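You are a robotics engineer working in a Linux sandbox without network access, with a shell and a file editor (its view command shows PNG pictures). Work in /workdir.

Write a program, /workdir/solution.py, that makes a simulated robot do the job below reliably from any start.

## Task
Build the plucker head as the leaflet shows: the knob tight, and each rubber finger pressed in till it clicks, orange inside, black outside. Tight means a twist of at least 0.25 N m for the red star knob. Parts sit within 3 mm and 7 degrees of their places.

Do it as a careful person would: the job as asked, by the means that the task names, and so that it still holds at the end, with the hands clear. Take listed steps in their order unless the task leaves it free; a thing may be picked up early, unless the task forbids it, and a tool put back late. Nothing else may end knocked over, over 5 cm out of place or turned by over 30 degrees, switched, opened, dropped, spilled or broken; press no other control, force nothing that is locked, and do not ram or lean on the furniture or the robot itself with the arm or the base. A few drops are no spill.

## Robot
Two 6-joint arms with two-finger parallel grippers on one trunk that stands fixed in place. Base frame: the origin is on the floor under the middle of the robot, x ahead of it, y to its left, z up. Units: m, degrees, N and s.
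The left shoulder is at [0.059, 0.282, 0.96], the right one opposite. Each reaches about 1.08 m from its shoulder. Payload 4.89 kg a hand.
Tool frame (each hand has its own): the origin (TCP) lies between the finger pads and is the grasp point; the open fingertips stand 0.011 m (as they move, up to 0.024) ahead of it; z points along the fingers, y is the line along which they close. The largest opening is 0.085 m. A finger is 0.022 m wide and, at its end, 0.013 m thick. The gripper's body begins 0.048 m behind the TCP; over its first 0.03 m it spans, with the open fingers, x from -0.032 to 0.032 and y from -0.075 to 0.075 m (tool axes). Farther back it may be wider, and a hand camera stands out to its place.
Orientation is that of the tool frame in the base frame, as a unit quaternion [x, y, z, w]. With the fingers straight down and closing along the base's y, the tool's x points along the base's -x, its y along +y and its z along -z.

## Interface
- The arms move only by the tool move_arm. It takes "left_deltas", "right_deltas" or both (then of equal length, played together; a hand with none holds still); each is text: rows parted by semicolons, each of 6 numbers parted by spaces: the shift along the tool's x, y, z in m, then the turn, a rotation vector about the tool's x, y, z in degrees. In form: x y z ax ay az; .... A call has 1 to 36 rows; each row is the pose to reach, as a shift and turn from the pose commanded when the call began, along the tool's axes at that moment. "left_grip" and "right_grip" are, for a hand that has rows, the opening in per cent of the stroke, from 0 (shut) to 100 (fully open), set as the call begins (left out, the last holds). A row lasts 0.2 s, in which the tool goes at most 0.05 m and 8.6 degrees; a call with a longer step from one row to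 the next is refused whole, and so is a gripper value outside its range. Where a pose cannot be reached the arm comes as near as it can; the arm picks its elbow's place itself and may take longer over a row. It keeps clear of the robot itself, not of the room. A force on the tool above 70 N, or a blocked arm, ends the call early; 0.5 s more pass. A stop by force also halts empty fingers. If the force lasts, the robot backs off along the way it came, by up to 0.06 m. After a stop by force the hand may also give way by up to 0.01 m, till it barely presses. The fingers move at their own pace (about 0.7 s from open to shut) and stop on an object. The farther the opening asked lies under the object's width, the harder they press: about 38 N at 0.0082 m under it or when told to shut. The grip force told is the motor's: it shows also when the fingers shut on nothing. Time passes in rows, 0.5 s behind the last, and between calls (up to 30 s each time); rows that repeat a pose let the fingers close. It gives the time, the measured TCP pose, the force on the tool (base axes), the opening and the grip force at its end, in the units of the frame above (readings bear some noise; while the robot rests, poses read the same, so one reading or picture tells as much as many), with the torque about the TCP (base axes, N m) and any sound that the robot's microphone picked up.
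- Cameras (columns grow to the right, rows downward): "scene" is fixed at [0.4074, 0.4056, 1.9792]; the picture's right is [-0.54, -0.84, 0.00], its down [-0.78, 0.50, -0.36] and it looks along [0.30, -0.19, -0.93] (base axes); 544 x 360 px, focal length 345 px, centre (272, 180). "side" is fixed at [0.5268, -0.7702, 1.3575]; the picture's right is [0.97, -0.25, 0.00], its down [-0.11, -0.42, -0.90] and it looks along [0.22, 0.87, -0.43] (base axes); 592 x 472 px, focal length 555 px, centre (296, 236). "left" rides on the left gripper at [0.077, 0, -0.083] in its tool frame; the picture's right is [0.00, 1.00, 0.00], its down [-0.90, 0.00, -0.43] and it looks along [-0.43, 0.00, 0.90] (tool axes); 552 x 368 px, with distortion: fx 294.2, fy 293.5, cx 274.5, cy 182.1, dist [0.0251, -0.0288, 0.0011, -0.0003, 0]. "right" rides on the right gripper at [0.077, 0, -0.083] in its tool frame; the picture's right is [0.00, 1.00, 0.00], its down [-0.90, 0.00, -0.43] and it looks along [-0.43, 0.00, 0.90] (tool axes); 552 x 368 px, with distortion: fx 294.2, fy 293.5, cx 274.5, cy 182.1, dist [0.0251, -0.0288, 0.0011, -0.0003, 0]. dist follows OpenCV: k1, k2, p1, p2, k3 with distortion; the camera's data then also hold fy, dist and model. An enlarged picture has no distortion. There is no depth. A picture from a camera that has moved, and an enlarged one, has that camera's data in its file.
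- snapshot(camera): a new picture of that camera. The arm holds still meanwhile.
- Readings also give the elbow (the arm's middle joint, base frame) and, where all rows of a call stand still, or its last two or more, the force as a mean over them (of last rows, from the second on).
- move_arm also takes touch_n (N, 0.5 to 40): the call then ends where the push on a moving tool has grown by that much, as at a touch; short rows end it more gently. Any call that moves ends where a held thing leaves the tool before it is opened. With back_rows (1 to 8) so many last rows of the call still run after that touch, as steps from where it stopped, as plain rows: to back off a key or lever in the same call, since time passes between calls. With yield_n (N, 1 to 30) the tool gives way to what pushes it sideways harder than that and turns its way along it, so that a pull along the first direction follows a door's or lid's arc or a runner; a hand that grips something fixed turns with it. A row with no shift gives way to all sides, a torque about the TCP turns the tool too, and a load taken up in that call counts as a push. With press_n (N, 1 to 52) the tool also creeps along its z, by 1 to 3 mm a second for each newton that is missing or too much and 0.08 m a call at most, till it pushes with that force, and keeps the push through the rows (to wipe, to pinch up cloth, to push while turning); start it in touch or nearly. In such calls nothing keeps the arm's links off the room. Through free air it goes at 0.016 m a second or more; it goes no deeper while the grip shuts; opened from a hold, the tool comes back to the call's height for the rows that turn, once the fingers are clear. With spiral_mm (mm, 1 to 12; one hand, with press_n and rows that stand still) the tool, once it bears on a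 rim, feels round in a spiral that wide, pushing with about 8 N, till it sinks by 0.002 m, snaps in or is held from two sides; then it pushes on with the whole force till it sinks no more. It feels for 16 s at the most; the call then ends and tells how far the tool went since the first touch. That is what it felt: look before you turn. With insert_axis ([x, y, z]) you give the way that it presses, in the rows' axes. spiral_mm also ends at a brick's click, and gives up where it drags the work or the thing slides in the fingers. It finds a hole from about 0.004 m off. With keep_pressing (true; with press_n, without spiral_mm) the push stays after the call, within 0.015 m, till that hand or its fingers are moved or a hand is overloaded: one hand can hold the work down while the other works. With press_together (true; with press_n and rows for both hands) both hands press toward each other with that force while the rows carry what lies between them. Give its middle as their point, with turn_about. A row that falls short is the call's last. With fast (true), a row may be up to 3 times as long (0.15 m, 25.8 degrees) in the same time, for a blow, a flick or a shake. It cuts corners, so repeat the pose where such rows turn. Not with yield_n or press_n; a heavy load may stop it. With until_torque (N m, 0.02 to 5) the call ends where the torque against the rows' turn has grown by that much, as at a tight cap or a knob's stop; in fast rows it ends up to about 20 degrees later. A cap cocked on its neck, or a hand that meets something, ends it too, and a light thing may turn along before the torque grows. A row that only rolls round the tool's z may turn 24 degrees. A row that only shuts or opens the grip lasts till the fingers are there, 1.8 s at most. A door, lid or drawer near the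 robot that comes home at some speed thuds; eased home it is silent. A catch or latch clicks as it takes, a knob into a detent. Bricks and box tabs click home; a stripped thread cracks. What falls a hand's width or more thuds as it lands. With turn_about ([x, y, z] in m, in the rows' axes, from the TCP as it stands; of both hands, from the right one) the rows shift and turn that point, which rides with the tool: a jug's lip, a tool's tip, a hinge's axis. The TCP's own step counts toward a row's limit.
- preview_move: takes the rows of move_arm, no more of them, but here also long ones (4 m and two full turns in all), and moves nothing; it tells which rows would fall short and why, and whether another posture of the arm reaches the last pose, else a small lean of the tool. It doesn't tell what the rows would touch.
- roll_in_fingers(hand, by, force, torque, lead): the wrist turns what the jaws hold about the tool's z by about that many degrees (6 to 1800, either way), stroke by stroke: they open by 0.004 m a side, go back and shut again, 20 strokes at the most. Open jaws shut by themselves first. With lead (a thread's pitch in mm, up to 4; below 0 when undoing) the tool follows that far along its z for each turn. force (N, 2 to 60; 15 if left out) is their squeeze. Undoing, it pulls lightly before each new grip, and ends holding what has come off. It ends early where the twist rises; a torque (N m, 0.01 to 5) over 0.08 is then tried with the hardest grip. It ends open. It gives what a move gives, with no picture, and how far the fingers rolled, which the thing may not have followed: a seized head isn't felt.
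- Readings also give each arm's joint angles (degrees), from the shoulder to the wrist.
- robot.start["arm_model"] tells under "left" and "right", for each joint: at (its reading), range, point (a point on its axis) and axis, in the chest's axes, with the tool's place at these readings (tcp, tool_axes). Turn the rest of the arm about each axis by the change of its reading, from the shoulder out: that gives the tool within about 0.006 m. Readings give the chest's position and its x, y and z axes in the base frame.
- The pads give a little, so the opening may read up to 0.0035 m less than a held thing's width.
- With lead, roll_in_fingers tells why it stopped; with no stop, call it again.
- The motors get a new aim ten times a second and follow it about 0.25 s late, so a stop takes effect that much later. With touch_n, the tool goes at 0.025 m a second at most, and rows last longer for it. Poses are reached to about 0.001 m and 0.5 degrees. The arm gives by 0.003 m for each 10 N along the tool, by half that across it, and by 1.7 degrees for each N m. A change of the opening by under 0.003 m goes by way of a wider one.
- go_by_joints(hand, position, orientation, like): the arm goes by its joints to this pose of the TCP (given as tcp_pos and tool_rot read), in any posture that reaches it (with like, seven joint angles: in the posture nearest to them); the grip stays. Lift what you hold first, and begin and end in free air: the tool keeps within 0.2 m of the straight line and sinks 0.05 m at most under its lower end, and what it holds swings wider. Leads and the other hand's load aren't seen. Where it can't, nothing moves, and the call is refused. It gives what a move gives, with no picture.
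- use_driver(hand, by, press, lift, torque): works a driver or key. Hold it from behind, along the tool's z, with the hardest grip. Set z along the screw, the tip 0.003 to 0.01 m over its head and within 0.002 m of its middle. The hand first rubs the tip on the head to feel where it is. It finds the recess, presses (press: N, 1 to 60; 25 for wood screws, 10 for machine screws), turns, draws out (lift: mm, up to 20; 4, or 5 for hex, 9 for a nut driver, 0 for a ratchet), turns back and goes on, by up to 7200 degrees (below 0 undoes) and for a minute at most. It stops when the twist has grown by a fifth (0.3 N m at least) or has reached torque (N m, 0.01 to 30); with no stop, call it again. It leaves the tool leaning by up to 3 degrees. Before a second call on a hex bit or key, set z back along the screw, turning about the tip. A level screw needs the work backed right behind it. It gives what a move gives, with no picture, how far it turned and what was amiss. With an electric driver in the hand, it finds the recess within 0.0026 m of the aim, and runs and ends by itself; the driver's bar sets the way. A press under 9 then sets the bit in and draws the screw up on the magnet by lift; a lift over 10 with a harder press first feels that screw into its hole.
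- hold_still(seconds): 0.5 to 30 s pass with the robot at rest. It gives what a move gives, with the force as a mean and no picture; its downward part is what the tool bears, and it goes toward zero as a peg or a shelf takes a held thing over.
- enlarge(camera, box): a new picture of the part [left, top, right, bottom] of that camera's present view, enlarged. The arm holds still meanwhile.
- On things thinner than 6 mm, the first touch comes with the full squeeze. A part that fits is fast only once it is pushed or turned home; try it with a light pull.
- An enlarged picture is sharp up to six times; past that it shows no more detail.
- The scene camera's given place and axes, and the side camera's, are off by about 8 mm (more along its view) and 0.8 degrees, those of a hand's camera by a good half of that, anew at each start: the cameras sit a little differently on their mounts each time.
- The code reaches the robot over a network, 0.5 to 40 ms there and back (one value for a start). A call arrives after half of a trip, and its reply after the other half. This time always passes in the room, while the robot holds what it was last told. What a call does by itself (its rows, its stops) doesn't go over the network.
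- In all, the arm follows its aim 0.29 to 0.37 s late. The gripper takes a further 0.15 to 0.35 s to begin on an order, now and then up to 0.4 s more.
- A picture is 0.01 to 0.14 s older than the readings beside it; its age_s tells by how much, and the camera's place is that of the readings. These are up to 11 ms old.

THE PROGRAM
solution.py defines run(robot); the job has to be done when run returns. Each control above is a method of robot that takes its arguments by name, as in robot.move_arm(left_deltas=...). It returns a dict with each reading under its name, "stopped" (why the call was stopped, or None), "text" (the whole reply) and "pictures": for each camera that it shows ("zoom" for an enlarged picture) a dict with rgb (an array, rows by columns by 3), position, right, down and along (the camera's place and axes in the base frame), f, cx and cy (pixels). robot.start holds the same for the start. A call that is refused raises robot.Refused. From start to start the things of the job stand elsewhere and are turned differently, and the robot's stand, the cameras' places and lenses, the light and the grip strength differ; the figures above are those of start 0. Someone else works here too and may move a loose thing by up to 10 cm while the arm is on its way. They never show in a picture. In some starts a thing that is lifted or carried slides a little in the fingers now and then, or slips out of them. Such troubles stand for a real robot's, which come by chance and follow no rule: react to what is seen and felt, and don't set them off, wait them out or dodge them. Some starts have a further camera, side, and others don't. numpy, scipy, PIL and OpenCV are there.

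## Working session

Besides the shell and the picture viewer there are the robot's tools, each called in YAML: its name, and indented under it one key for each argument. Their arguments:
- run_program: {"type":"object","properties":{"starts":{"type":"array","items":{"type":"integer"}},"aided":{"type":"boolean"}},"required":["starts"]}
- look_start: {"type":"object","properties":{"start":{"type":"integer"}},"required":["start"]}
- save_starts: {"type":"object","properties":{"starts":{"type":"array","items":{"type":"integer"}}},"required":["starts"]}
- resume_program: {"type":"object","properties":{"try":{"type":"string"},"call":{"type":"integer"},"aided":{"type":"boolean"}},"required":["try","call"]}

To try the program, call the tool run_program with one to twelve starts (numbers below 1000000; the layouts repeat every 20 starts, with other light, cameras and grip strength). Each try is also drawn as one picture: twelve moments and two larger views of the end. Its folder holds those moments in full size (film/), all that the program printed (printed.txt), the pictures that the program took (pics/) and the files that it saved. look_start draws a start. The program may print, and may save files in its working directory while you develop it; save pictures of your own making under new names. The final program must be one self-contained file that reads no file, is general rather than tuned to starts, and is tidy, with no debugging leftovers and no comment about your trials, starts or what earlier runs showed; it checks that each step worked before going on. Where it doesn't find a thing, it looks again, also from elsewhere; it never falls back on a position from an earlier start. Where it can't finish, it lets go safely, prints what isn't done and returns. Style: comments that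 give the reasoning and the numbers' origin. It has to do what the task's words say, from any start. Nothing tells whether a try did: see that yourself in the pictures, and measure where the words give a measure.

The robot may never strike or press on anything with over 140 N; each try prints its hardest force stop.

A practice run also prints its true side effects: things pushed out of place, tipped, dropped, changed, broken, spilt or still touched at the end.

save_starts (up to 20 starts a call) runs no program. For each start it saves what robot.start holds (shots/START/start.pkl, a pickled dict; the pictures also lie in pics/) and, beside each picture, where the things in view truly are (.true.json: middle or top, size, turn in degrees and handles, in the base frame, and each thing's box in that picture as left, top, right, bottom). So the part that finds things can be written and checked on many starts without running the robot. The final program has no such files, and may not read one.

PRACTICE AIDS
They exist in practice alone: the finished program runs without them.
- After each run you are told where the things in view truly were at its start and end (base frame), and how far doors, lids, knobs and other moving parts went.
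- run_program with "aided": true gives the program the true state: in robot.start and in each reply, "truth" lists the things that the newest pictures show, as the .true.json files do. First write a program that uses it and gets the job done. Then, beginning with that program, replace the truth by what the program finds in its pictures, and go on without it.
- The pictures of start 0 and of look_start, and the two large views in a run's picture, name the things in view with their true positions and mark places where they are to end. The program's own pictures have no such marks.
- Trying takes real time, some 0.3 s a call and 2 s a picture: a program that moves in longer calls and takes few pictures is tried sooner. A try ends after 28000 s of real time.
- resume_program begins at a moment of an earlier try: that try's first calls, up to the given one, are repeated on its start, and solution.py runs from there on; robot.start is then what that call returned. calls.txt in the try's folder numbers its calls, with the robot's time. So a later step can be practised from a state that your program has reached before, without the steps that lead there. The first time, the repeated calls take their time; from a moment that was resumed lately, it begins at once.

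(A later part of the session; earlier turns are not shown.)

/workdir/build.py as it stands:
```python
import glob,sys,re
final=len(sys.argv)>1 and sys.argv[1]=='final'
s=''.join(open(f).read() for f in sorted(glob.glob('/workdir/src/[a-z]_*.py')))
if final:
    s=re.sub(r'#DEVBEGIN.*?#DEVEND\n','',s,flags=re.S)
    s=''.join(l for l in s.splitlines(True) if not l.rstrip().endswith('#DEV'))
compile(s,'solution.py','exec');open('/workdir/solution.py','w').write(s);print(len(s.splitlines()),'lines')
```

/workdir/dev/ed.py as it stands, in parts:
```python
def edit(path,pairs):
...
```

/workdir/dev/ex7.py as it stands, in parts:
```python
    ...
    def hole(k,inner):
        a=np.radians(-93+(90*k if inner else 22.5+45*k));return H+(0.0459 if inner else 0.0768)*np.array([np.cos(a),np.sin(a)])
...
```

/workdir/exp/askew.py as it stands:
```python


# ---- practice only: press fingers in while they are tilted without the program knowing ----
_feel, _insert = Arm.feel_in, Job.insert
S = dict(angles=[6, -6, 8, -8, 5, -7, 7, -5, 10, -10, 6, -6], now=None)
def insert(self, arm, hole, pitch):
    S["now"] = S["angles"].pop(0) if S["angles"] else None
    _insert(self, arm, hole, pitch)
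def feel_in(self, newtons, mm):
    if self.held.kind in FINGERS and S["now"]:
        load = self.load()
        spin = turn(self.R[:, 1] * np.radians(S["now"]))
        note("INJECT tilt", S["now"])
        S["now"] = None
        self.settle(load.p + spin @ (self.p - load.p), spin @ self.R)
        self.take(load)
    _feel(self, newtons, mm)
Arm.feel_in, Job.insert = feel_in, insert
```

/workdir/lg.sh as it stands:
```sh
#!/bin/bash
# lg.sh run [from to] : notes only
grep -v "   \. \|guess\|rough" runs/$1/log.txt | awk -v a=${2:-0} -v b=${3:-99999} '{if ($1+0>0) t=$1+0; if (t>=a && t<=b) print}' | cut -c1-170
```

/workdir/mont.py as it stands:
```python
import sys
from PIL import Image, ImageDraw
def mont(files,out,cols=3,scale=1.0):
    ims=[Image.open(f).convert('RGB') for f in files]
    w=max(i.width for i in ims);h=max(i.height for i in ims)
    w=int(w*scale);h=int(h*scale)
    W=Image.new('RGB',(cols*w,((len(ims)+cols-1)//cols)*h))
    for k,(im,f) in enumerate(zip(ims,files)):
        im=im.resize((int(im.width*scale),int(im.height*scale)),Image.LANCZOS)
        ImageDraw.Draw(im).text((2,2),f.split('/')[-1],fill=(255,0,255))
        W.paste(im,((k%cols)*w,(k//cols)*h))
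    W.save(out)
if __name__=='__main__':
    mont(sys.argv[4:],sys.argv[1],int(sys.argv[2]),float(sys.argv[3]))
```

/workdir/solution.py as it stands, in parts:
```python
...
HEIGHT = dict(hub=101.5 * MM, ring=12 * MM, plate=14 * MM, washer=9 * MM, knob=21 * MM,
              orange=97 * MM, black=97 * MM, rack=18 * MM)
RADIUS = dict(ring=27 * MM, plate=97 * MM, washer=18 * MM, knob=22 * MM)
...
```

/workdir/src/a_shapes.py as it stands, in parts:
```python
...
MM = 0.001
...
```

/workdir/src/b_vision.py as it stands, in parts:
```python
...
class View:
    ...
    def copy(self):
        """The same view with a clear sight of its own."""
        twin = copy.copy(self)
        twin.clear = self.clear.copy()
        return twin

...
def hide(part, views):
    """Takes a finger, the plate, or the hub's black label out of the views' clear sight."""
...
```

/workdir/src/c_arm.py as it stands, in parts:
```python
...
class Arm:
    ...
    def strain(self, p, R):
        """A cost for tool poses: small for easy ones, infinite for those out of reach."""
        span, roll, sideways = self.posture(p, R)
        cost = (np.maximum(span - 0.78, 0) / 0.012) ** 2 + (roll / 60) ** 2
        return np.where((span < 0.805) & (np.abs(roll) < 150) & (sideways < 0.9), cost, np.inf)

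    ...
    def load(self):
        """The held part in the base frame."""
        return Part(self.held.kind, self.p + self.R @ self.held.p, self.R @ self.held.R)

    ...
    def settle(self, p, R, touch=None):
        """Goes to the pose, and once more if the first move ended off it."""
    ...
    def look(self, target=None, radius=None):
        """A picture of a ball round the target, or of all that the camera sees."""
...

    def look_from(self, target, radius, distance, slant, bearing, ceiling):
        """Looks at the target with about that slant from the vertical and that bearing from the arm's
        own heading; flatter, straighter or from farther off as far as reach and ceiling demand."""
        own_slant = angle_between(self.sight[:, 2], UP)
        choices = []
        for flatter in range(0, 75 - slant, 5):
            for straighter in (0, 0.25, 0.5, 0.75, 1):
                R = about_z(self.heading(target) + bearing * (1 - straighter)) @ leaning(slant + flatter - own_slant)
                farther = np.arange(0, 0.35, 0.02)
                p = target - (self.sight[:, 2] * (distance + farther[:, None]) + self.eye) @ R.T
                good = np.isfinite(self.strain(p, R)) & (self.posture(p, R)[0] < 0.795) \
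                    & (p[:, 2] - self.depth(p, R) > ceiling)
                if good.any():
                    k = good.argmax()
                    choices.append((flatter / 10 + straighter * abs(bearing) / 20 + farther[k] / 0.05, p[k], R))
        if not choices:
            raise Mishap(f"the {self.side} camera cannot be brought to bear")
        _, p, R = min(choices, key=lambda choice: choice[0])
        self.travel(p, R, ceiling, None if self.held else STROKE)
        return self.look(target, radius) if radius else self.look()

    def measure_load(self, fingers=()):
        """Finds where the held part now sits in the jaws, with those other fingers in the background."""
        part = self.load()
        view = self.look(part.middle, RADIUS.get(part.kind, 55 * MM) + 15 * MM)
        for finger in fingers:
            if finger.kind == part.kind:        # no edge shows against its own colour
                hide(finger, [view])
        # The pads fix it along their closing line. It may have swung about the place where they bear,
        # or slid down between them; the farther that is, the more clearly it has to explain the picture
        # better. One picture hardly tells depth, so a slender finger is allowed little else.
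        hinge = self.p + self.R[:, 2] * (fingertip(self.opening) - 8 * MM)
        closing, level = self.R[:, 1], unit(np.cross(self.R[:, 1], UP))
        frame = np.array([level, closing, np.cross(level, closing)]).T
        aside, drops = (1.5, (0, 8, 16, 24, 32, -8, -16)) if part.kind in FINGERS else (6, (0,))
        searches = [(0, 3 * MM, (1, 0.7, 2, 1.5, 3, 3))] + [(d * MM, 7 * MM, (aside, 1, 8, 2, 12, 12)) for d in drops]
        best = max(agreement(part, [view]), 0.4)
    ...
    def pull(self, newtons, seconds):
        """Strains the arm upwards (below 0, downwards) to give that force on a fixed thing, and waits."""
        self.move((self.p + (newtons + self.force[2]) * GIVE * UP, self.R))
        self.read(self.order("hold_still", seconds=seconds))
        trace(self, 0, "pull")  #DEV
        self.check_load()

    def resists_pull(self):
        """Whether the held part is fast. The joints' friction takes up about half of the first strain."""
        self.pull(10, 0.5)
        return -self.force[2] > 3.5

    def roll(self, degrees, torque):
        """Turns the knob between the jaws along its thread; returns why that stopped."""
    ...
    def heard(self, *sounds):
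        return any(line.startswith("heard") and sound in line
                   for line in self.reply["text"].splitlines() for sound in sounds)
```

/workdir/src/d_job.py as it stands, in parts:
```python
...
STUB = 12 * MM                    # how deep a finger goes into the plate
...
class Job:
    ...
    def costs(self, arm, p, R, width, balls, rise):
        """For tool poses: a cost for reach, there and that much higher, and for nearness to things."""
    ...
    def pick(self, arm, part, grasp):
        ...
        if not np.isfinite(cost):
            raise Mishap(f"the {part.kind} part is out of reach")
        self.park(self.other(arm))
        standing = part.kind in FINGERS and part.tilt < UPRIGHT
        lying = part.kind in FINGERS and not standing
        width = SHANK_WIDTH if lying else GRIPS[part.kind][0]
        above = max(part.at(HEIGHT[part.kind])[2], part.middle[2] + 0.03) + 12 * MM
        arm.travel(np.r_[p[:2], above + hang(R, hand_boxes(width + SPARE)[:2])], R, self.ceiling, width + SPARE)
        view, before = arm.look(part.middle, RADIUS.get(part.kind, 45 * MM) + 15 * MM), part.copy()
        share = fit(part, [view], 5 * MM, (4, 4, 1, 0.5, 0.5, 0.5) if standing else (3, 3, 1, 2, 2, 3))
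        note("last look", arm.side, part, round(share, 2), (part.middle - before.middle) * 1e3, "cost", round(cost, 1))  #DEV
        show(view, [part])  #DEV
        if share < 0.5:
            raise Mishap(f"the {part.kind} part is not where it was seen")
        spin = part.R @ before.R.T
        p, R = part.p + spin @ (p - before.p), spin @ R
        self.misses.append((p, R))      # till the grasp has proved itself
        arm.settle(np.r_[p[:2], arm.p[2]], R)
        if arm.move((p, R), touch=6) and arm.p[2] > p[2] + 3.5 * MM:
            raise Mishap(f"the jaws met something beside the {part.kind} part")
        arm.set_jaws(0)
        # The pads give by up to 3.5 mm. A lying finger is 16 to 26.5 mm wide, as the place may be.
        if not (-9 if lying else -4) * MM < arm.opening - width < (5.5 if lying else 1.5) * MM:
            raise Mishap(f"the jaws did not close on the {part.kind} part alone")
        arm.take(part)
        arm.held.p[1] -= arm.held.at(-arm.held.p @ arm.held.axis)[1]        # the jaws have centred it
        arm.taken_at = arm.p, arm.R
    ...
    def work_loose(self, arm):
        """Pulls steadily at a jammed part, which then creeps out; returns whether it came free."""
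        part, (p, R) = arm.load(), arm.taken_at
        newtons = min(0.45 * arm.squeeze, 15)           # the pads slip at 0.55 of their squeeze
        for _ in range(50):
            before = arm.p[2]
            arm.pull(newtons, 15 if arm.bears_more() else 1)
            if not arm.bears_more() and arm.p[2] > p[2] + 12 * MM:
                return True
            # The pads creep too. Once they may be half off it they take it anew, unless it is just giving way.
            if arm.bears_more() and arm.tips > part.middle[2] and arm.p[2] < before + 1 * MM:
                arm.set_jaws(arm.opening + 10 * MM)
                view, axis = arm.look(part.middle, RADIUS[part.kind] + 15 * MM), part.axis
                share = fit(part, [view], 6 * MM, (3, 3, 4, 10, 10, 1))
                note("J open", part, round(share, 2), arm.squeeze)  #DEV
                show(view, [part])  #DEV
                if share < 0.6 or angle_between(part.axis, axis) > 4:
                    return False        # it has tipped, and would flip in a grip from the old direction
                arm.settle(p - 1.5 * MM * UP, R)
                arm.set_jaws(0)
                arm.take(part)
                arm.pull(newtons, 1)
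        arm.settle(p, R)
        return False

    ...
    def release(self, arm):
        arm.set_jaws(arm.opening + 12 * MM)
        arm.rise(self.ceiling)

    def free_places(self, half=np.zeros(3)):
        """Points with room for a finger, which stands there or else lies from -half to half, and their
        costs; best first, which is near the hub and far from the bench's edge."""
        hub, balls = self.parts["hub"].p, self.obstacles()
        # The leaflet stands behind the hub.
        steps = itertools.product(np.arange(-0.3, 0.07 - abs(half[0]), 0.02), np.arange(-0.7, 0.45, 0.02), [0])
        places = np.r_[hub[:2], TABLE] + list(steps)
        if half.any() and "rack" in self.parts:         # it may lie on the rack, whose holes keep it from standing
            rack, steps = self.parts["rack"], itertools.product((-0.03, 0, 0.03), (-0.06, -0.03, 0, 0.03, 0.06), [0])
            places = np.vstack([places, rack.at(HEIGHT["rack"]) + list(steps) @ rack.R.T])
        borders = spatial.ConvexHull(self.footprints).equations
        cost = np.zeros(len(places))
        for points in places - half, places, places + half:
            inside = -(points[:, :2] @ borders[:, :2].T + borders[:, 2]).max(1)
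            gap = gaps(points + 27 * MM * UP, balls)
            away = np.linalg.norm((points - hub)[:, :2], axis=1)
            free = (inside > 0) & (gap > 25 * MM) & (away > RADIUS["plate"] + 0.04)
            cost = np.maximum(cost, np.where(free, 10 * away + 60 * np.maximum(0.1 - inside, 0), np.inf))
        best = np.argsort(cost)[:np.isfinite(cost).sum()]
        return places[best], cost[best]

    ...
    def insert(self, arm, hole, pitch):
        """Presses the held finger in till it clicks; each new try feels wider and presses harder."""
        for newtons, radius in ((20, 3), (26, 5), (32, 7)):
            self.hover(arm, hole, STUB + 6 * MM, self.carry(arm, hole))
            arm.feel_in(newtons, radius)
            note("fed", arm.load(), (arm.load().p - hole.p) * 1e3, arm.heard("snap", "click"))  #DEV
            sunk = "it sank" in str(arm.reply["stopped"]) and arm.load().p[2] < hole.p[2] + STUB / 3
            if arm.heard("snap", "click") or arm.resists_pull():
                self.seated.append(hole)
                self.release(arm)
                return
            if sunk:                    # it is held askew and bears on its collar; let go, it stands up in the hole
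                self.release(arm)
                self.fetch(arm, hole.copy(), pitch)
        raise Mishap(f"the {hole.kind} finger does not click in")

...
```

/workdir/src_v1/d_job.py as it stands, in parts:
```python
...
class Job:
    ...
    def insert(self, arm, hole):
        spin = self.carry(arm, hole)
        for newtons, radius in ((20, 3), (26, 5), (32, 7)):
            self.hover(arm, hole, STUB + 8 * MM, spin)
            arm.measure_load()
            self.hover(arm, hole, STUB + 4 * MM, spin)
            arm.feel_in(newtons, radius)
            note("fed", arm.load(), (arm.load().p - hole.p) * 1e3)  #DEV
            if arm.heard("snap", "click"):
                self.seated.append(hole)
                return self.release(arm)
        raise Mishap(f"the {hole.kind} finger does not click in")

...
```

```bash
cd /workdir && python3 - <<'EOF'
import sys
sys.path.insert(0,'dev')
from ed import edit
edit('src/d_job.py',[
('''        """Presses the held finger in till it clicks; each new try feels wider and presses harder."""
''','''        """Presses the held finger in till it clicks; each new try feels wider and presses harder.
        Only the click counts: a finger that is jammed askew in its hole also resists a light pull."""
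'''),
('''            sunk = "it sank" in str(arm.reply["stopped"]) and arm.load().p[2] < hole.p[2] + STUB / 3
            if arm.heard("snap", "click") or arm.resists_pull():
''','''            if arm.heard("snap", "click"):
'''),
('''            if sunk:                    # it is held askew and bears on its collar; let go, it stands up in the hole
                self.release(arm)
''','''            if "it sank" in str(arm.reply["stopped"]) and arm.load().p[2] < hole.p[2] + STUB / 3:
                self.release(arm)       # it is held askew and bears on its collar; let go, it stands up in the hole
'''),
])
edit('src/c_arm.py',[
('''    def resists_pull(self):
        """Whether the held part is fast. The joints' friction takes up about half of the first strain."""
        self.pull(10, 0.5)
        return -self.force[2] > 3.5

''',''),
])
EOF
grep -n "def insert" -A18 src/d_job.py; ./lf.sh 054_start320 823 910 250 | grep -v "in hand" | head -70
```

```text
778:    def insert(self, arm, hole, pitch):
779-        """Presses the held finger in till it clicks; each new try feels wider and presses harder.
780-        Only the click counts: a finger that is jammed askew in its hole also resists a light pull."""
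781-        for newtons, radius in ((20, 3), (26, 5), (32, 7)):
782-            self.hover(arm, hole, STUB + 6 * MM, self.carry(arm, hole))
783-            arm.feel_in(newtons, radius)
784-            note("fed", arm.load(), (arm.load().p - hole.p) * 1e3, arm.heard("snap", "click"))  #DEV
785-            if arm.heard("snap", "click"):
786-                self.seated.append(hole)
787-                self.release(arm)
788-                return
789-            if "it sank" in str(arm.reply["stopped"]) and arm.load().p[2] < hole.p[2] + STUB / 3:
790-                self.release(arm)       # it is held askew and bears on its collar; let go, it stands up in the hole
791-                self.fetch(arm, hole.copy(), pitch)
792-        raise Mishap(f"the {hole.kind} finger does not click in")
793-
794-    def fit_finger(self, colour):
795-        """Fetches and inserts one finger of that colour, after setting aside any that hem it in."""
796-        self.make_ready(self.right)
 823.7    . l n=13 {'touch_n': 8} p=[ 793.5  232.8 1000. ] F=[-0.1  0.1 -0.1] T=[0.0, -0.03, 0.0] o=18.3  
 823.7 INJECT tilt -8
 824.7    . l n=2  p=[780.1 233.3 998.1] F=[0.1 0.2 0.3] T=[0.0, -0.03, 0.04] o=18.3  
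 825.8    . l n=2  p=[ 780.8  234.9 1000. ] F=[ 0.   0.7 -0.4] T=[0.0, -0.03, -0.02] o=18.3  
 844.1    . l n=3 {'press_n': 20, 'spiral_mm': 3, } p=[779.9 235.8 980.5] F=[1.7 0.3 7. ] T=[-0.15, -0.17, 0.05] o=18.3  ['the left tool went since the first touch: [-0.0011, 0.0006, -0.0024]']
 844.1 fed orange [795.9 231.7 889. ] tilt 0.8 yaw 20.9 [ 0.64 -0.57 -1.81] False
 845.1    . l n=2  p=[780.2 236.  980.8] F=[ 1.7 -1.  -1.2] T=[-0.15, -0.07, 0.0] o=18.3  
 846.1    . l n=0 pull p=[780.1 236.  981. ] F=[ 2.6 -2.2 -0.7] T=[-0.13, -0.07, -0.04] o=18.3  
 846.1 delivery left orange [795.2 232.3 890.8] tilt 0.0 yaw 0.0 cost 0.00 spin 23
 847.7    . l n=4  p=[ 779.6  235.6 1114.2] F=[ 0.2  0.5 -0.9] T=[0.04, 0.0, 0.02] o=18.3  
 848.7    . l n=2  p=[ 780.3  236.3 1113.1] F=[ 1.  -0.8 -0.6] T=[0.0, -0.02, 0.03] o=18.3  
 848.7      taken 0.00 0.73 [ 6.06  0.41 -2.38] [-0.87 -4.52 -0.28]
 850.6    . l n=4 {'touch_n': 8} p=[ 782.1  234.6 1091.6] F=[ 0.7  0.6 -0.1] T=[0.03, 0.01, 0.04] o=18.3  
 851.7    . l n=2 {'touch_n': 8} p=[ 781.1  236.1 1091.3] F=[0.1 0.  0.7] T=[0.01, 0.01, -0.01] o=18.3  
 856.1    . l n=12 {'touch_n': 8} p=[ 781.4  234.3 1004.8] F=[-0.2 -0.4 -0.1] T=[-0.03, 0.0, 0.0] o=18.3  
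 857.1    . l n=2 {'touch_n': 8} p=[ 781.6  235.2 1005. ] F=[-0.1 -0.7 -0.6] T=[0.01, -0.04, 0.0] o=18.3  
 875.2    . l n=3 {'press_n': 26, 'spiral_mm': 5, } p=[781.8 240.4 989. ] F=[0.2 0.1 7.1] T=[-0.21, 0.21, 0.0] o=18.3  ['the left tool went since the first touch: [0.0002, 0.0054, -0.0031]']
 875.2 fed orange [795.1 236.1 893.5] tilt 0.8 yaw 22.0 [-0.1   3.78  2.75] False
 876.3    . l n=2  p=[782.6 242.3 990.1] F=[-0.1  0.8  0.3] T=[0.04, 0.03, -0.01] o=18.3  
 877.3    . l n=0 pull p=[782.6 242.4 990.2] F=[ 0.   0.  -0.3] T=[-0.04, -0.01, 0.01] o=18.3  
 877.3 delivery left orange [795.2 232.3 890.8] tilt 0.0 yaw 0.0 cost 0.00 spin 23
 878.8    . l n=4  p=[ 784.2  241.6 1115.3] F=[ 0.3  0.  -0.3] T=[-0.01, -0.01, 0.0] o=18.3  
 879.9    . l n=2  p=[ 782.   235.8 1117.2] F=[-0.1 -0.3  0.2] T=[0.0, 0.0, -0.02] o=18.3  
 879.9      taken 0.00 0.52 [ 2.43 -3.44  1.78] [ 2.12 -1.88  1.07]
 879.9      taken 0.00 0.68 [ 0.99 -3.93  2.82] [ 3.21 -1.12  1.83]
 879.9      taken -8.00 0.72 [ 0.44 -4.06  3.43] [ 2.87 -0.99 -0.59]
 882.0    . l n=5 {'touch_n': 8} p=[ 782.   234.8 1090.1] F=[-0.2 -0.3 -0.1] T=[-0.03, -0.01, -0.01] o=18.3  
 883.1    . l n=2 {'touch_n': 8} p=[ 781.9  233.8 1088.8] F=[0.4 0.2 0.2] T=[-0.01, 0.01, 0.02] o=18.3  
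 887.6    . l n=12 {'touch_n': 8} p=[ 780.6  235.5 1001.4] F=[-0.8  0.1 -0.9] T=[0.04, 0.02, -0.03] o=18.3  
 888.6    . l n=2 {'touch_n': 8} p=[ 782.2  235.  1001.2] F=[ 0.1  0.  -0.5] T=[0.0, 0.01, 0.01] o=18.3  
 906.7    . l n=3 {'press_n': 32, 'spiral_mm': 7, } p=[784.6 240.8 986.3] F=[-0.3 -0.3  7.1] T=[-0.17, 0.21, -0.02] o=18.7  ['the left tool went since the first touch: [0.0027, 0.0064, -0.0028]']
 906.7 fed orange [797.  237.6 893.8] tilt 0.6 yaw 21.2 [1.75 5.34 3.04] False
 907.8    . l n=2  p=[785.7 240.5 986.4] F=[-0.9  0.1  0.8] T=[0.06, -0.01, 0.01] o=18.7  
 908.8    . l n=0 pull p=[785.7 240.3 986.4] F=[-0.2  0.3  0.3] T=[-0.01, 0.04, -0.03] o=18.7  
 908.8 MISHAP the orange finger does not click in
 908.8 delivery left orange [813.2 370.  840. ] tilt 0.0 yaw 0.0 cost 0.00 spin 25
```

```bash
cd /workdir && python3 - <<'EOF'
import sys
sys.path.insert(0,'dev')
from ed import edit
edit('src/d_job.py',[
('''        costs; best first, which is near the hub and far from the bench's edge."""
''','''        costs. The best come first: far from the bench's edge, and just so far from the hub that a
        finger which topples there does not end up under the plate."""
'''),
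('''            cost = np.maximum(cost, np.where(free, 10 * away + 60 * np.maximum(0.1 - inside, 0), np.inf))
''','''            merit = 10 * np.abs(away - RADIUS["plate"] - HEIGHT["black"]) + 60 * np.maximum(0.1 - inside, 0)
            cost = np.maximum(cost, np.where(free, merit, np.inf))
'''),
])
EOF
sed -i 's/            merit = 10 \* np.abs(away/            drawback = 10 * np.abs(away/; s/np.where(free, merit, np.inf)/np.where(free, drawback, np.inf)/' src/d_job.py
python3 build.py && cat exp/askew.py >> solution.py
```

```text
1753 lines
```

run_program:
  starts: [320,325,317]
  aided: true

```text
start 320: the program ran to its end; ended at 1272 s after 646 calls; force stops 0; side effects: none; picture: runs/055_start320/film.png
truly, at the start (base frame, m): plucker hub middle [0.814, 0.19, 0.891], turned 112.0 degrees; blue seal ring middle [0.727, 0.67, 0.846], turned -47.0 degrees; white finger plate middle [0.882, 0.475, 0.859], turned -70.0 degrees; brass washer middle [0.722, 0.556, 0.848], turned 77.0 degrees; red star knob middle [0.737, 0.393, 0.854], turned -90.0 degrees; black rubber finger middle [0.795, -0.284, 0.888], turned 65.0 degrees; black rubber finger middle [0.676, -0.164, 0.888], turned 71.0 degrees; black rubber finger middle [0.75, -0.21, 0.894], turned -90.0 degrees; black rubber finger middle [0.8, 0.037, 0.888], turned -143.0 degrees; black rubber finger middle [0.849, -0.345, 0.888], turned -151.0 degrees; black rubber finger middle [0.874, -0.03, 0.894], turned -90.0 degrees; black rubber finger middle [0.699, 0.05, 0.888], turned 68.0 degrees; black rubber finger middle [0.675, -0.048, 0.888], turned 144.0 degrees; orange rubber finger middle [0.876, 0.052, 0.888], turned -21.0 degrees; orange rubber finger middle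 [0.812, -0.03, 0.894], turned -90.0 degrees; orange rubber finger middle [0.751, -0.151, 0.894], turned -74.0 degrees
truly, at the end (base frame, m): plucker hub middle [0.813, 0.19, 0.891], turned 112.0 degrees; blue seal ring middle [0.813, 0.191, 0.882], turned -84.0 degrees; white finger plate middle [0.813, 0.19, 0.903], turned -68.0 degrees; brass washer middle [0.813, 0.191, 0.923], turned 69.0 degrees; red star knob middle [0.813, 0.19, 0.938], turned -135.0 degrees; black rubber finger middle [0.758, 0.136, 0.939], turned 86.0 degrees; black rubber finger middle [0.867, 0.245, 0.939], turned 37.0 degrees; black rubber finger middle [0.736, 0.191, 0.939], turned -59.0 degrees; black rubber finger middle [0.89, 0.19, 0.939], turned 180.0 degrees; black rubber finger middle [0.812, 0.113, 0.939], turned -106.0 degrees; black rubber finger middle [0.867, 0.136, 0.939], turned -83.0 degrees; black rubber finger middle [0.758, 0.245, 0.939], turned 99.0 degrees; black rubber finger middle [0.813, 0.267, 0.939], turned -165.0 degrees; orange rubber finger middle [0.83, 0.148, 0.939], turned -21.0 degrees; orange rubber finger middle [0.855, 0.208, 0.939], turned -67.0 degrees; orange rubber finger middle [0.77, 0.173, 0.939], turned -58.0 degrees
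the right arm cannot reach the place of the orange part
The plucker head is built.

start 325: the program ran to its end; ended at 1636 s after 768 calls; force stops 0; side effects: none; picture: runs/055_start325/film.png
truly, at the start (base frame, m): plucker hub middle [0.779, 0.113, 0.891], turned -174.0 degrees; blue seal ring middle [0.7, 0.63, 0.846], turned 146.0 degrees; white finger plate middle [0.882, 0.425, 0.859], turned -70.0 degrees; brass washer middle [0.681, 0.274, 0.844], turned 169.0 degrees; red star knob middle [0.907, 0.219, 0.85], turned -85.0 degrees; black rubber finger middle [0.676, -0.245, 0.888], turned 139.0 degrees; black rubber finger middle [0.96, -0.158, 0.855], turned 88.0 degrees; black rubber finger middle [0.674, -0.162, 0.888], turned -123.0 degrees; black rubber finger middle [0.812, -0.14, 0.894], turned -90.0 degrees; black rubber finger middle [0.795, -0.358, 0.888], turned 92.0 degrees; black rubber finger middle [0.826, 0.248, 0.888], turned -107.0 degrees; black rubber finger middle [0.905, 0.017, 0.888], turned -8.0 degrees; black rubber finger middle [0.809, -0.011, 0.888], turned 15.0 degrees; orange rubber finger middle [0.738, -0.382, 0.888], turned -99.0 degrees; orange rubber finger middle [0.904, 0.139, 0.888], turned 95.0 degrees; orange rubber finger middle [0.712, -0.332, 0.888], turned 119.0 degrees
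truly, at the end (base frame, m): plucker hub middle [0.779, 0.113, 0.891], turned -174.0 degrees; blue seal ring middle [0.779, 0.113, 0.882], turned 101.0 degrees; white finger plate middle [0.779, 0.112, 0.903], turned -84.0 degrees; brass washer middle [0.779, 0.113, 0.923], turned 139.0 degrees; red star knob middle [0.779, 0.113, 0.938], turned -171.0 degrees; black rubber finger middle [0.847, 0.15, 0.939], turned -130.0 degrees; black rubber finger middle [0.853, 0.091, 0.939], turned 131.0 degrees; black rubber finger middle [0.817, 0.045, 0.939], turned -106.0 degrees; black rubber finger middle [0.758, 0.038, 0.939], turned -70.0 degrees; black rubber finger middle [0.712, 0.075, 0.939], turned 130.0 degrees; black rubber finger middle [0.801, 0.186, 0.939], turned -92.0 degrees; black rubber finger middle [0.742, 0.18, 0.939], turned -2.0 degrees; black rubber finger middle [0.705, 0.134, 0.939], turned -52.0 degrees; orange rubber finger middle [0.734, 0.107, 0.939], turned -61.0 degrees; orange rubber finger middle [0.825, 0.118, 0.939], turned 94.0 degrees; orange rubber finger middle [0.784, 0.067, 0.939], turned -89.0 degrees
the right arm cannot reach the place of the orange part
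the black finger does not click in
the black finger does not click in
The plucker head is built.

start 317: the program ran to its end; ended at 2075 s after 1003 calls; force stops 0; side effects: none; picture: runs/055_start317/film.png
truly, at the start (base frame, m): plucker hub middle [0.905, 0.212, 0.891], turned 110.0 degrees; blue seal ring middle [0.791, 0.559, 0.85], turned -91.0 degrees; white finger plate middle [0.933, 0.47, 0.859], turned -71.0 degrees; brass washer middle [0.863, 0.682, 0.844], turned -155.0 degrees; red star knob middle [0.768, 0.411, 0.855], turned -104.0 degrees; black rubber finger middle [0.8, -0.03, 0.894], turned -90.0 degrees; black rubber finger middle [0.739, -0.018, 0.888], turned -160.0 degrees; black rubber finger middle [0.785, 0.041, 0.888], turned -7.0 degrees; black rubber finger middle [0.875, 0.04, 0.888], turned -179.0 degrees; black rubber finger middle [0.912, -0.294, 0.889], turned -170.0 degrees; black rubber finger middle [0.742, -0.085, 0.888], turned -52.0 degrees; black rubber finger middle [0.922, 0.061, 0.888], turned -98.0 degrees; black rubber finger middle [0.808, -0.288, 0.888], turned -145.0 degrees; orange rubber finger middle [0.725, -0.147, 0.888], turned 173.0 degrees; orange rubber finger middle [0.739, -0.285, 0.888], turned 58.0 degrees; orange rubber finger middle [0.725, -0.199, 0.888], turned -146.0 degrees
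truly, at the end (base frame, m): plucker hub middle [0.905, 0.212, 0.891], turned 110.0 degrees; blue seal ring middle [0.905, 0.212, 0.882], turned 127.0 degrees; white finger plate middle [0.905, 0.212, 0.903], turned -70.0 degrees; brass washer middle [0.905, 0.213, 0.923], turned 149.0 degrees; red star knob middle [0.905, 0.212, 0.938], turned 148.0 degrees; black rubber finger middle [0.982, 0.208, 0.939], turned -105.0 degrees; black rubber finger middle [0.909, 0.289, 0.939], turned -81.0 degrees; black rubber finger middle [0.902, 0.135, 0.939], turned 35.0 degrees; black rubber finger middle [0.957, 0.155, 0.939], turned -179.0 degrees; black rubber finger middle [0.854, 0.269, 0.939], turned -110.0 degrees; black rubber finger middle [0.829, 0.216, 0.939], turned -65.0 degrees; black rubber finger middle [0.962, 0.264, 0.939], turned 179.0 degrees; black rubber finger middle [0.848, 0.16, 0.939], turned -117.0 degrees; orange rubber finger middle [0.921, 0.169, 0.939], turned -171.0 degrees; orange rubber finger middle [0.949, 0.228, 0.939], turned 97.0 degrees; orange rubber finger middle [0.89, 0.255, 0.939], turned -99.0 degrees
the black part is not where it was seen
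the black part is not where it was seen
the black part is not where it was seen
the black part is not where it was seen
the left arm cannot reach the place of the black part
the left arm cannot reach the place of the black part
the black part left the left hand
The plucker head is built.
```

```bash
cd /workdir && ./lg.sh 055_start317 900 | grep "INJECT\|fed [ob]\|MISHAP\|CHOICE\|last look\|delivery\|closer\|under\|handover\|ASIDE" | cut -c1-150 | head -90
```

```text
 909.7 last look left black [919.3  59.7 840.4] tilt 0.5 yaw 0.0 0.44 [-1.31 -0.17  0.34] cost 3.30
 909.7 MISHAP the black part is not where it was seen
 996.0 closer black [742.9 -85.5 838.2] tilt 0.7 yaw -0.0 
1016.8 closer black [921.7  59.6 839.6] tilt 0.6 yaw 0.0 
1016.8 CHOICE black [921.9  60.4 839.8] tilt 0.1 yaw 0.0 -> black [962.8 263.2 890.4] tilt 0.0 yaw 0.0 left 37.50 None
1031.7 last look left black [919.5  59.6 840. ] tilt 0.1 yaw 0.0 0.46 [-2.25 -0.67  0.23] cost 3.00
1031.7 MISHAP the black part is not where it was seen
1082.5 CHOICE black [920.8  59.9 839.4] tilt 0.3 yaw 0.0 -> black [962.6 263.3 890.2] tilt 0.0 yaw 0.0 left 37.50 None
1116.3 last look left black [921.2  60.7 839.6] tilt 0.3 yaw 0.0 0.44 [0.35 0.72 0.18] cost 3.10
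1116.3 MISHAP the black part is not where it was seen
1201.7 closer black [875.4  39.3 838.5] tilt 0.6 yaw -0.0 
1201.7 CHOICE black [922.5  59.8 838.5] tilt 1.1 yaw 0.0 -> black [963.1 263.1 889.8] tilt 0.0 yaw 0.0 left 37.50 None
1219.5 last look left black [919.7  60.1 839.3] tilt 1.2 yaw 0.0 0.52 [-2.73  0.47  0.85] cost 4.10
1228.9 delivery left black [963.1 263.1 889.8] tilt 0.0 yaw 0.0 cost 40.00 spin 16
1240.7 INJECT tilt 5
1246.8 fed black [963.9 262.9 890.1] tilt 0.3 yaw -82.3 [ 0.79 -0.18  0.28] False
1250.8 last look left black [963.8 262.7 890.6] tilt 0.3 yaw 0.0 0.80 [ 0.46 -0.2   0.76] cost 13.00
1259.9 delivery left black [963.1 263.1 889.8] tilt 0.0 yaw 0.0 cost 9.00 spin 15
1272.2 fed black [963.8 261.9 889.1] tilt 1.1 yaw -0.4 [ 0.67 -1.2  -0.67] True
1275.2 CHOICE black [ 808.4 -288.   838.7] tilt 0.5 yaw 0.0 -> black [849.2 160.3 889.3] tilt 0.0 yaw 0.0 right 37.50 None
1288.5 last look right black [ 809.3 -286.8  839.2] tilt 0.2 yaw -0.0 0.92 [0.6  1.38 0.56] cost 1.80
1298.1 delivery right black [849.2 160.3 889.3] tilt 0.0 yaw 0.0 cost 1.40 spin 30
1308.9 INJECT tilt -7
1327.6 fed black [849.9 157.9 901.4] tilt 0.8 yaw 45.0 [ 0.62 -2.38 12.09] False
1327.6 delivery right black [849.2 160.3 889.3] tilt 0.0 yaw 0.0 cost 0.00 spin 28
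1341.9 fed black [851.2 162.2 890.4] tilt 2.2 yaw 30.6 [1.99 1.91 1.08] False
1345.8 last look right black [848.8 161.1 890.8] tilt 0.1 yaw 0.0 0.80 [-0.33  0.79  1.53] cost 2.40
1354.0 delivery right black [849.2 160.3 889.3] tilt 0.0 yaw 0.0 cost 1.10 spin 30
1368.5 fed black [849.8 161.2 889.1] tilt 0.7 yaw -0.2 [ 0.6   0.88 -0.16] True
1371.9 CHOICE black [786.7  40.4 838.1] tilt 0.3 yaw -0.0 -> black [982.8 207.7 889.7] tilt 0.0 yaw 0.0 left 30.00 None
1387.3 last look left black [786.5  40.4 839.1] tilt 0.3 yaw -0.0 0.85 [-0.25 -0.07  1.02] cost 1.10
1396.7 delivery left black [982.8 207.7 889.7] tilt 0.0 yaw 0.0 cost 1.60 spin 20
1407.5 INJECT tilt 7
1426.9 fed black [984.  207.6 891. ] tilt 1.6 yaw -8.2 [ 1.21 -0.19  1.26] False
1426.9 delivery left black [982.8 207.7 889.7] tilt 0.0 yaw 0.0 cost inf spin 0
1426.9 MISHAP the left arm cannot reach the place of the black part
1426.9 delivery left black [845.7 392.  840. ] tilt 0.0 yaw 0.0 cost 0.00 spin 25
1490.2 CHOICE black [847.3 390.8 843.2] tilt 0.6 yaw 0.0 -> black [901.6 135.  890.2] tilt 0.0 yaw 0.0 left 22.50 None
1523.6 last look left black [845.2 392.3 843.5] tilt 0.3 yaw 0.0 0.91 [-2.18  0.97  0.34] cost 0.60
1533.1 delivery left black [901.6 135.  890.2] tilt 0.0 yaw 0.0 cost 3.40 spin 27
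1544.2 INJECT tilt -5
1549.4 fed black [907.6 136.5 890.9] tilt 0.4 yaw 16.1 [6.02 1.43 0.68] True
1551.8 CHOICE black [742.9 -85.4 838.5] tilt 0.3 yaw 0.0 -> black [982.1 207.8 890.1] tilt 0.0 yaw 0.0 left 30.00 None
1559.3 last look left black [742.6 -85.2 839.2] tilt 0.2 yaw 0.0 0.91 [-0.41  0.18  0.7 ] cost 1.20
1568.5 delivery left black [982.1 207.8 890.1] tilt 0.0 yaw 0.0 cost 1.90 spin 20
1581.1 INJECT tilt 10
1601.8 fed black [981.7 207.8 891.5] tilt 0.6 yaw -14.7 [-0.31 -0.04  1.46] False
1601.8 delivery left black [982.1 207.8 890.1] tilt 0.0 yaw 0.0 cost inf spin 0
1601.8 MISHAP the left arm cannot reach the place of the black part
1601.8 delivery left black [844.6 392.  840. ] tilt 0.0 yaw 0.0 cost 0.00 spin 25
1703.5 closer black [856.7 392.5 856.5] tilt 93.6 yaw 2.9 
1703.5 CHOICE black [854.9 392.6 858.3] tilt 93.8 yaw 2.9 -> black [829.2 215.8 890.1] tilt 0.0 yaw 0.0 right 45.00 None
1716.7 last look left black [854.6 392.6 858.8] tilt 94.3 yaw 2.9 0.92 [-0.36 -0.03  0.04] cost 0.30
1726.7 MISHAP the black part left the left hand
1801.8 closer black [793.3 416.9 857.7] tilt 94.2 yaw -12.2 
1801.8 CHOICE black [791.7 416.7 858.7] tilt 94.0 yaw -12.0 -> black [828.9 215.9 890.7] tilt 0.0 yaw 0.0 right 45.00 None
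1823.7 last look left black [791.6 416.8 858.3] tilt 94.0 yaw -11.9 0.93 [-0.1   0.23 -0.43] cost 0.10
1832.2 handover cost 4.30 [ 0.81 -0.04  1.09] [ 0.85 -0.39 -0.35] [ 0.21 -0.37  0.91]
1856.9 delivery right black [828.9 215.9 890.7] tilt 0.0 yaw 0.0 cost 10.30 spin 26
1867.8 INJECT tilt -10
1873.4 fed black [829.9 217.4 894. ] tilt 2.0 yaw -9.6 [1.08 1.48 3.22] False
1877.0 last look right black [829.6 216.9 891.2] tilt 0.1 yaw -0.0 0.79 [0.59 0.88 0.47] cost 11.10
1886.3 delivery right black [828.9 215.9 890.7] tilt 0.0 yaw 0.0 cost 5.10 spin 25
1899.6 fed black [830.7 216.7 889.8] tilt 1.1 yaw -13.7 [ 1.8   0.83 -0.9 ] True
1902.2 CHOICE black [801.9 -30.6 846.3] tilt 1.0 yaw 0.0 -> black [982.  207.7 890.4] tilt 0.0 yaw 0.0 left 30.00 None
1915.4 last look left black [801.  -30.3 846.2] tilt 1.3 yaw 0.0 0.81 [-1.2   0.4  -0.12] cost 1.10
1923.5 delivery left black [982.  207.7 890.4] tilt 0.0 yaw 0.0 cost 2.00 spin 20
1935.8 INJECT tilt 6
1942.5 fed black [983.8 207.5 891.5] tilt 1.3 yaw -7.4 [ 1.8  -0.18  1.14] False
1946.8 last look left black [980.5 208.7 891.7] tilt 0.5 yaw -0.0 0.59 [-1.08  1.07  1.25] cost 3.00
1954.8 delivery left black [982.  207.7 890.4] tilt 0.0 yaw 0.0 cost 4.20 spin 20
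1966.7 fed black [983.3 208.2 889.3] tilt 1.3 yaw 1.1 [ 1.24  0.58 -1.13] True
1969.6 CHOICE black [740.4 -18.4 838.6] tilt 0.2 yaw -0.0 -> black [909.6 288.4 890.6] tilt 0.0 yaw 0.0 left 22.50 None
1976.5 last look left black [739.5 -18.3 839.1] tilt 0.1 yaw 0.0 0.86 [-1.14 -0.04  0.51] cost 0.60
1984.7 delivery left black [909.6 288.4 890.6] tilt 0.0 yaw 0.0 cost 1.90 spin 31
1996.3 INJECT tilt -6
2006.7 fed black [913.2 295.2 890.7] tilt 0.7 yaw 78.8 [3.59 6.8  0.04] True
2009.3 CHOICE black [876.   39.  839.1] tilt 0.7 yaw -0.0 -> black [956.7 154.7 890.4] tilt 0.0 yaw 0.0 left 30.00 None
2014.7 last look left black [875.8  40.  839.5] tilt 0.7 yaw -0.0 0.92 [-0.27  0.97  0.44] cost 1.10
2023.0 delivery left black [956.7 154.7 890.4] tilt 0.0 yaw 0.0 cost 0.10 spin 22
2036.6 fed black [958.9 154.7 889.4] tilt 1.2 yaw 0.1 [ 2.23  0.02 -1.05] True
2039.1 CHOICE black [745.4  89.7 839.3] tilt 0.5 yaw -0.0 -> black [854.2 268.9 890.7] tilt 0.0 yaw 0.0 left 7.50 None
2043.9 last look left black [744.6  90.2 839.6] tilt 0.0 yaw 0.0 0.90 [-1.06  0.28  0.33] cost 0.10
2052.2 delivery left black [854.2 268.9 890.7] tilt 0.0 yaw 0.0 cost 0.10 spin 26
2066.2 fed black [853.8 268.5 889.7] tilt 0.2 yaw 27.0 [-0.41 -0.33 -1.08] True
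```

```bash
cd /workdir && ./lg.sh 055_start317 700 910 | grep "MISHAP\|CHOICE\|last look" | cut -c1-150; ls runs/055_start317/ | grep "v.*_\(0909\|1031\|1116\|1219\|08[0-9][0-9]\)" | tr '\n' ' '; f=$(ls runs/055_start317/v*_0909.jpg runs/055_start317/v*_1031.jpg runs/055_start317/v*_1116.jpg runs/055_start317/v*_1219.jpg); python3 mont.py pics/ll317.png 2 1 $f
```

```text
 721.1 last look right black [ 912.1 -293.2  839.6] tilt 0.5 yaw -0.0 0.89 [0.43 1.88 0.13] cost 0.30
 756.5 CHOICE orange [ 930.3 -273.   854.2] tilt 94.0 yaw -51.1 -> orange [862.7 196.2 890. ] tilt 0.0 yaw 0.0 left 7.50 None
 763.2 last look right orange [ 930.8 -272.1  854.7] tilt 94.0 yaw -51.3 0.92 [0.35 0.82 0.58] cost 3.20
 823.0 CHOICE black [920.8  60.  839.6] tilt 0.4 yaw 0.0 -> black [962.8 262.9 890.4] tilt 0.0 yaw 0.0 left 37.50 None
 832.2 last look left black [917.9  59.7 840.5] tilt 0.9 yaw 0.0 0.43 [-2.59 -0.35  0.9 ] cost 3.30
 832.2 MISHAP the black part is not where it was seen
 875.7 CHOICE black [920.8  60.  840.1] tilt 0.5 yaw 0.0 -> black [962.7 263.2 890.3] tilt 0.0 yaw 0.0 left 37.50 None
 909.7 last look left black [919.3  59.7 840.4] tilt 0.5 yaw 0.0 0.44 [-1.31 -0.17  0.34] cost 3.30
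 909.7 MISHAP the black part is not where it was seen
v092_0800.jpg v093_0832.jpg v094_0875.jpg v095_0875.jpg v096_0875.jpg v097_0875.jpg v098_0875.jpg v099_0875.jpg v100_0875.jpg v101_0875.jpg v102_0875.jpg v103_0875.jpg v104_0875.jpg v105_0875.jpg v106_0875.jpg v107_0875.jpg v108_0909.jpg v131_1031.jpg v146_1116.jpg v165_1219.jpg 
```

View /workdir/pics/ll317.png

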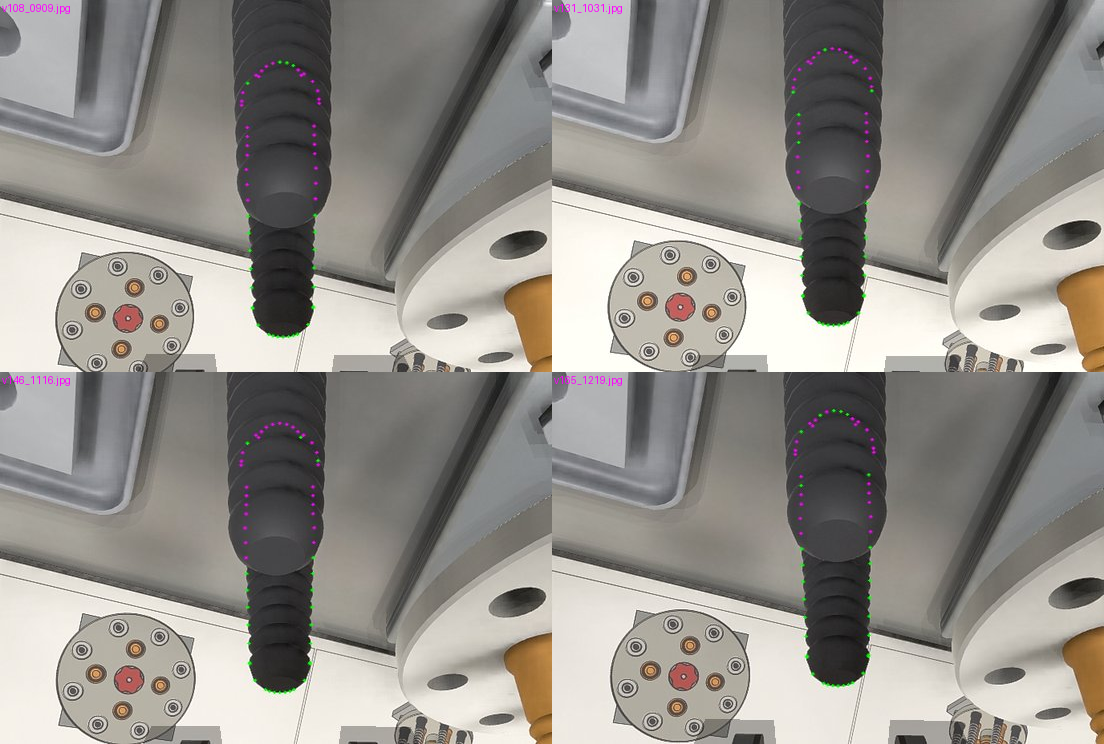

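```bash
cd /workdir && python3 - <<'EOF'
import sys
sys.path.insert(0,'dev')
from ed import edit
edit('src/c_arm.py',[
('''    def look_from(self, target, radius, distance, slant, bearing, ceiling):
''','''    def look_at(self, part, fingers):
        """A close picture of the part. Those other fingers are blanked out that may cover it, and
        those of its own colour, against which no edge shows."""
        view = self.look(part.middle, RADIUS.get(part.kind, 55 * MM) + 15 * MM)
        for finger in fingers:
            nearer = np.linalg.norm(finger.middle - view.eye) < np.linalg.norm(part.middle - view.eye)
            if finger is not part and (nearer or finger.kind == part.kind):
                hide(finger, [view])
        return view

    def look_from(self, target, radius, distance, slant, bearing, ceiling):
'''),
('''        view = self.look(part.middle, RADIUS.get(part.kind, 55 * MM) + 15 * MM)
        for finger in fingers:
            if finger.kind == part.kind:        # no edge shows against its own colour
                hide(finger, [view])
        # The pads fix''','''        view = self.look_at(part, fingers)
        # The pads fix'''),
])
edit('src/d_job.py',[
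('''        view, before = arm.look(part.middle, RADIUS.get(part.kind, 45 * MM) + 15 * MM), part.copy()
''','''        self.misses.append((p, R))      # till the grasp has proved itself
        view, before = arm.look_at(part, self.fingers + self.seated), part.copy()
'''),
('''        self.misses.append((p, R))      # till the grasp has proved itself
        arm.settle(np.r_[p[:2], arm.p[2]], R)
''','''        arm.settle(np.r_[p[:2], arm.p[2]], R)
'''),
('''                view, axis = arm.look(part.middle, RADIUS[part.kind] + 15 * MM), part.axis
''','''                view, axis = arm.look_at(part, self.fingers), part.axis
'''),
])
EOF
python3 build.py; grep -n "def pick" -A24 src/d_job.py | cut -c1-140; echo; echo "last looks under 0.65 in earlier runs:"; grep -H "last look" runs/0[3-5]*/log.txt | awk '{for(i=1;i<=NF;i++) if ($i=="yaw") s=$(i+2); if (s+0<0.65) print}' | cut -c1-150 | head -40; cat runs/0[3-5]*/log.txt | grep -c "last look"
```

```text
1760 lines
326:    def pick(self, arm, part, grasp):
327-        """Takes the part with the grasp (cost, position, axes), after a last look from just over it."""
328-        cost, p, R = grasp
329-        if not np.isfinite(cost):
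330-            raise Mishap(f"the {part.kind} part is out of reach")
331-        self.park(self.other(arm))
332-        standing = part.kind in FINGERS and part.tilt < UPRIGHT
333-        lying = part.kind in FINGERS and not standing
334-        width = SHANK_WIDTH if lying else GRIPS[part.kind][0]
335-        above = max(part.at(HEIGHT[part.kind])[2], part.middle[2] + 0.03) + 12 * MM
336-        arm.travel(np.r_[p[:2], above + hang(R, hand_boxes(width + SPARE)[:2])], R, self.ceiling, width + SPARE)
337-        self.misses.append((p, R))      # till the grasp has proved itself
338-        view, before = arm.look_at(part, self.fingers + self.seated), part.copy()
339-        share = fit(part, [view], 5 * MM, (4, 4, 1, 0.5, 0.5, 0.5) if standing else (3, 3, 1, 2, 2, 3))
340-        note("last look", arm.side, part, round(share, 2), (part.middle - before.middle) * 1e3, "cost", round(cost, 1))  #DEV
341-        show(view, [part])  #DEV
342-        if share < 0.5:
343-            raise Mishap(f"the {part.kind} part is not where it was seen")
344-        spin = part.R @ before.R.T
345-        p, R = part.p + spin @ (p - before.p), spin @ R
346-        arm.settle(np.r_[p[:2], arm.p[2]], R)
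347-        if arm.move((p, R), touch=6) and arm.p[2] > p[2] + 3.5 * MM:
348-            raise Mishap(f"the jaws met something beside the {part.kind} part")
349-        arm.set_jaws(0)
350-        # The pads give by up to 3.5 mm. A lying finger is 16 to 26.5 mm wide, as the place may be.

last looks under 0.65 in earlier runs:
runs/034_start77/log.txt: 644.1 last look left black [920.7  61.8 839.8] tilt 0.5 yaw 0.0 0.59 [-0.47 -0.15  1.5 ] cost 3.00
runs/035_start17/log.txt: 789.3 last look left black [921.   61.1 839.6] tilt 0.4 yaw 0.0 0.54 [-0.76  1.93  0.81] cost 3.20
runs/035_start77/log.txt: 635.0 last look left black [922.1  62.8 839.3] tilt 0.2 yaw 0.0 0.57 [1.08 1.22 0.63] cost 2.80
runs/036_start37/log.txt: 632.0 last look left black [923.   61.6 838.5] tilt 0.2 yaw -0.0 0.52 [1.36 0.   0.96] cost 2.90
runs/036_start79/log.txt:  62.6 last look left ring [702.6 520.8 840.2] tilt 1.0 yaw -0.0 0.00 [-0.  0.  0.] cost 0.00
runs/038_start12/log.txt: 166.1 last look left knob [664.5 308.1 844.5] tilt 4.0 yaw 45.9 0.03 [-3.48 -0.53 -0.14] cost 0.90
runs/038_start18/log.txt: 363.7 last look left knob [725.8 195.9 841. ] tilt 0.5 yaw 34.5 0.12 [-1.86 -0.7   0.  ] cost 1.10
runs/042_start115/log.txt: 166.6 last look left knob [737.6 292.9 843.3] tilt 0.3 yaw 29.9 0.00 [0. 0. 0.] cost 0.60
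runs/042_start117/log.txt: 787.4 last look left black [921.   60.8 840. ] tilt 0.2 yaw -0.0 0.54 [-0.23 -1.4  -0.1 ] cost 2.80
runs/043_start8/log.txt: 815.6 last look right black [ 847.4 -424.9  839.3] tilt 0.5 yaw 0.0 0.51 [0.21 0.69 1.1 ] cost 1.10
runs/054_start325/log.txt: 989.4 last look left black [804.7 188.5 890.7] tilt 0.1 yaw -0.0 0.37 [3.62 3.13 0.19] cost 0.10
runs/054_start325/log.txt:1063.6 last look right black [801.4 185.5 896.3] tilt 14.5 yaw 1.4 0.49 [-0.15 -0.02 -0.74] cost 38.00
runs/054_start325/log.txt:1135.6 last look right black [802.1 186.2 896.3] tilt 14.0 yaw 1.2 0.52 [ 0.39  0.32 -0.68] cost 37.90
runs/055_start317/log.txt: 832.2 last look left black [917.9  59.7 840.5] tilt 0.9 yaw 0.0 0.43 [-2.59 -0.35  0.9 ] cost 3.30
runs/055_start317/log.txt: 909.7 last look left black [919.3  59.7 840.4] tilt 0.5 yaw 0.0 0.44 [-1.31 -0.17  0.34] cost 3.30
runs/055_start317/log.txt:1031.7 last look left black [919.5  59.6 840. ] tilt 0.1 yaw 0.0 0.46 [-2.25 -0.67  0.23] cost 3.00
runs/055_start317/log.txt:1116.3 last look left black [921.2  60.7 839.6] tilt 0.3 yaw 0.0 0.44 [0.35 0.72 0.18] cost 3.10
runs/055_start317/log.txt:1219.5 last look left black [919.7  60.1 839.3] tilt 1.2 yaw 0.0 0.52 [-2.73  0.47  0.85] cost 4.10
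runs/055_start317/log.txt:1946.8 last look left black [980.5 208.7 891.7] tilt 0.5 yaw -0.0 0.59 [-1.08  1.07  1.25] cost 3.00
runs/055_start325/log.txt:1090.5 last look left black [847.6 150.  890.4] tilt 0.2 yaw -0.0 0.63 [1.66 0.93 0.33] cost 1.70
runs/055_start325/log.txt:1509.3 last look left black [816.5  44.1 890.8] tilt 0.2 yaw 0.0 0.64 [ 0.24 -0.78  0.23] cost 0.30
1211
```

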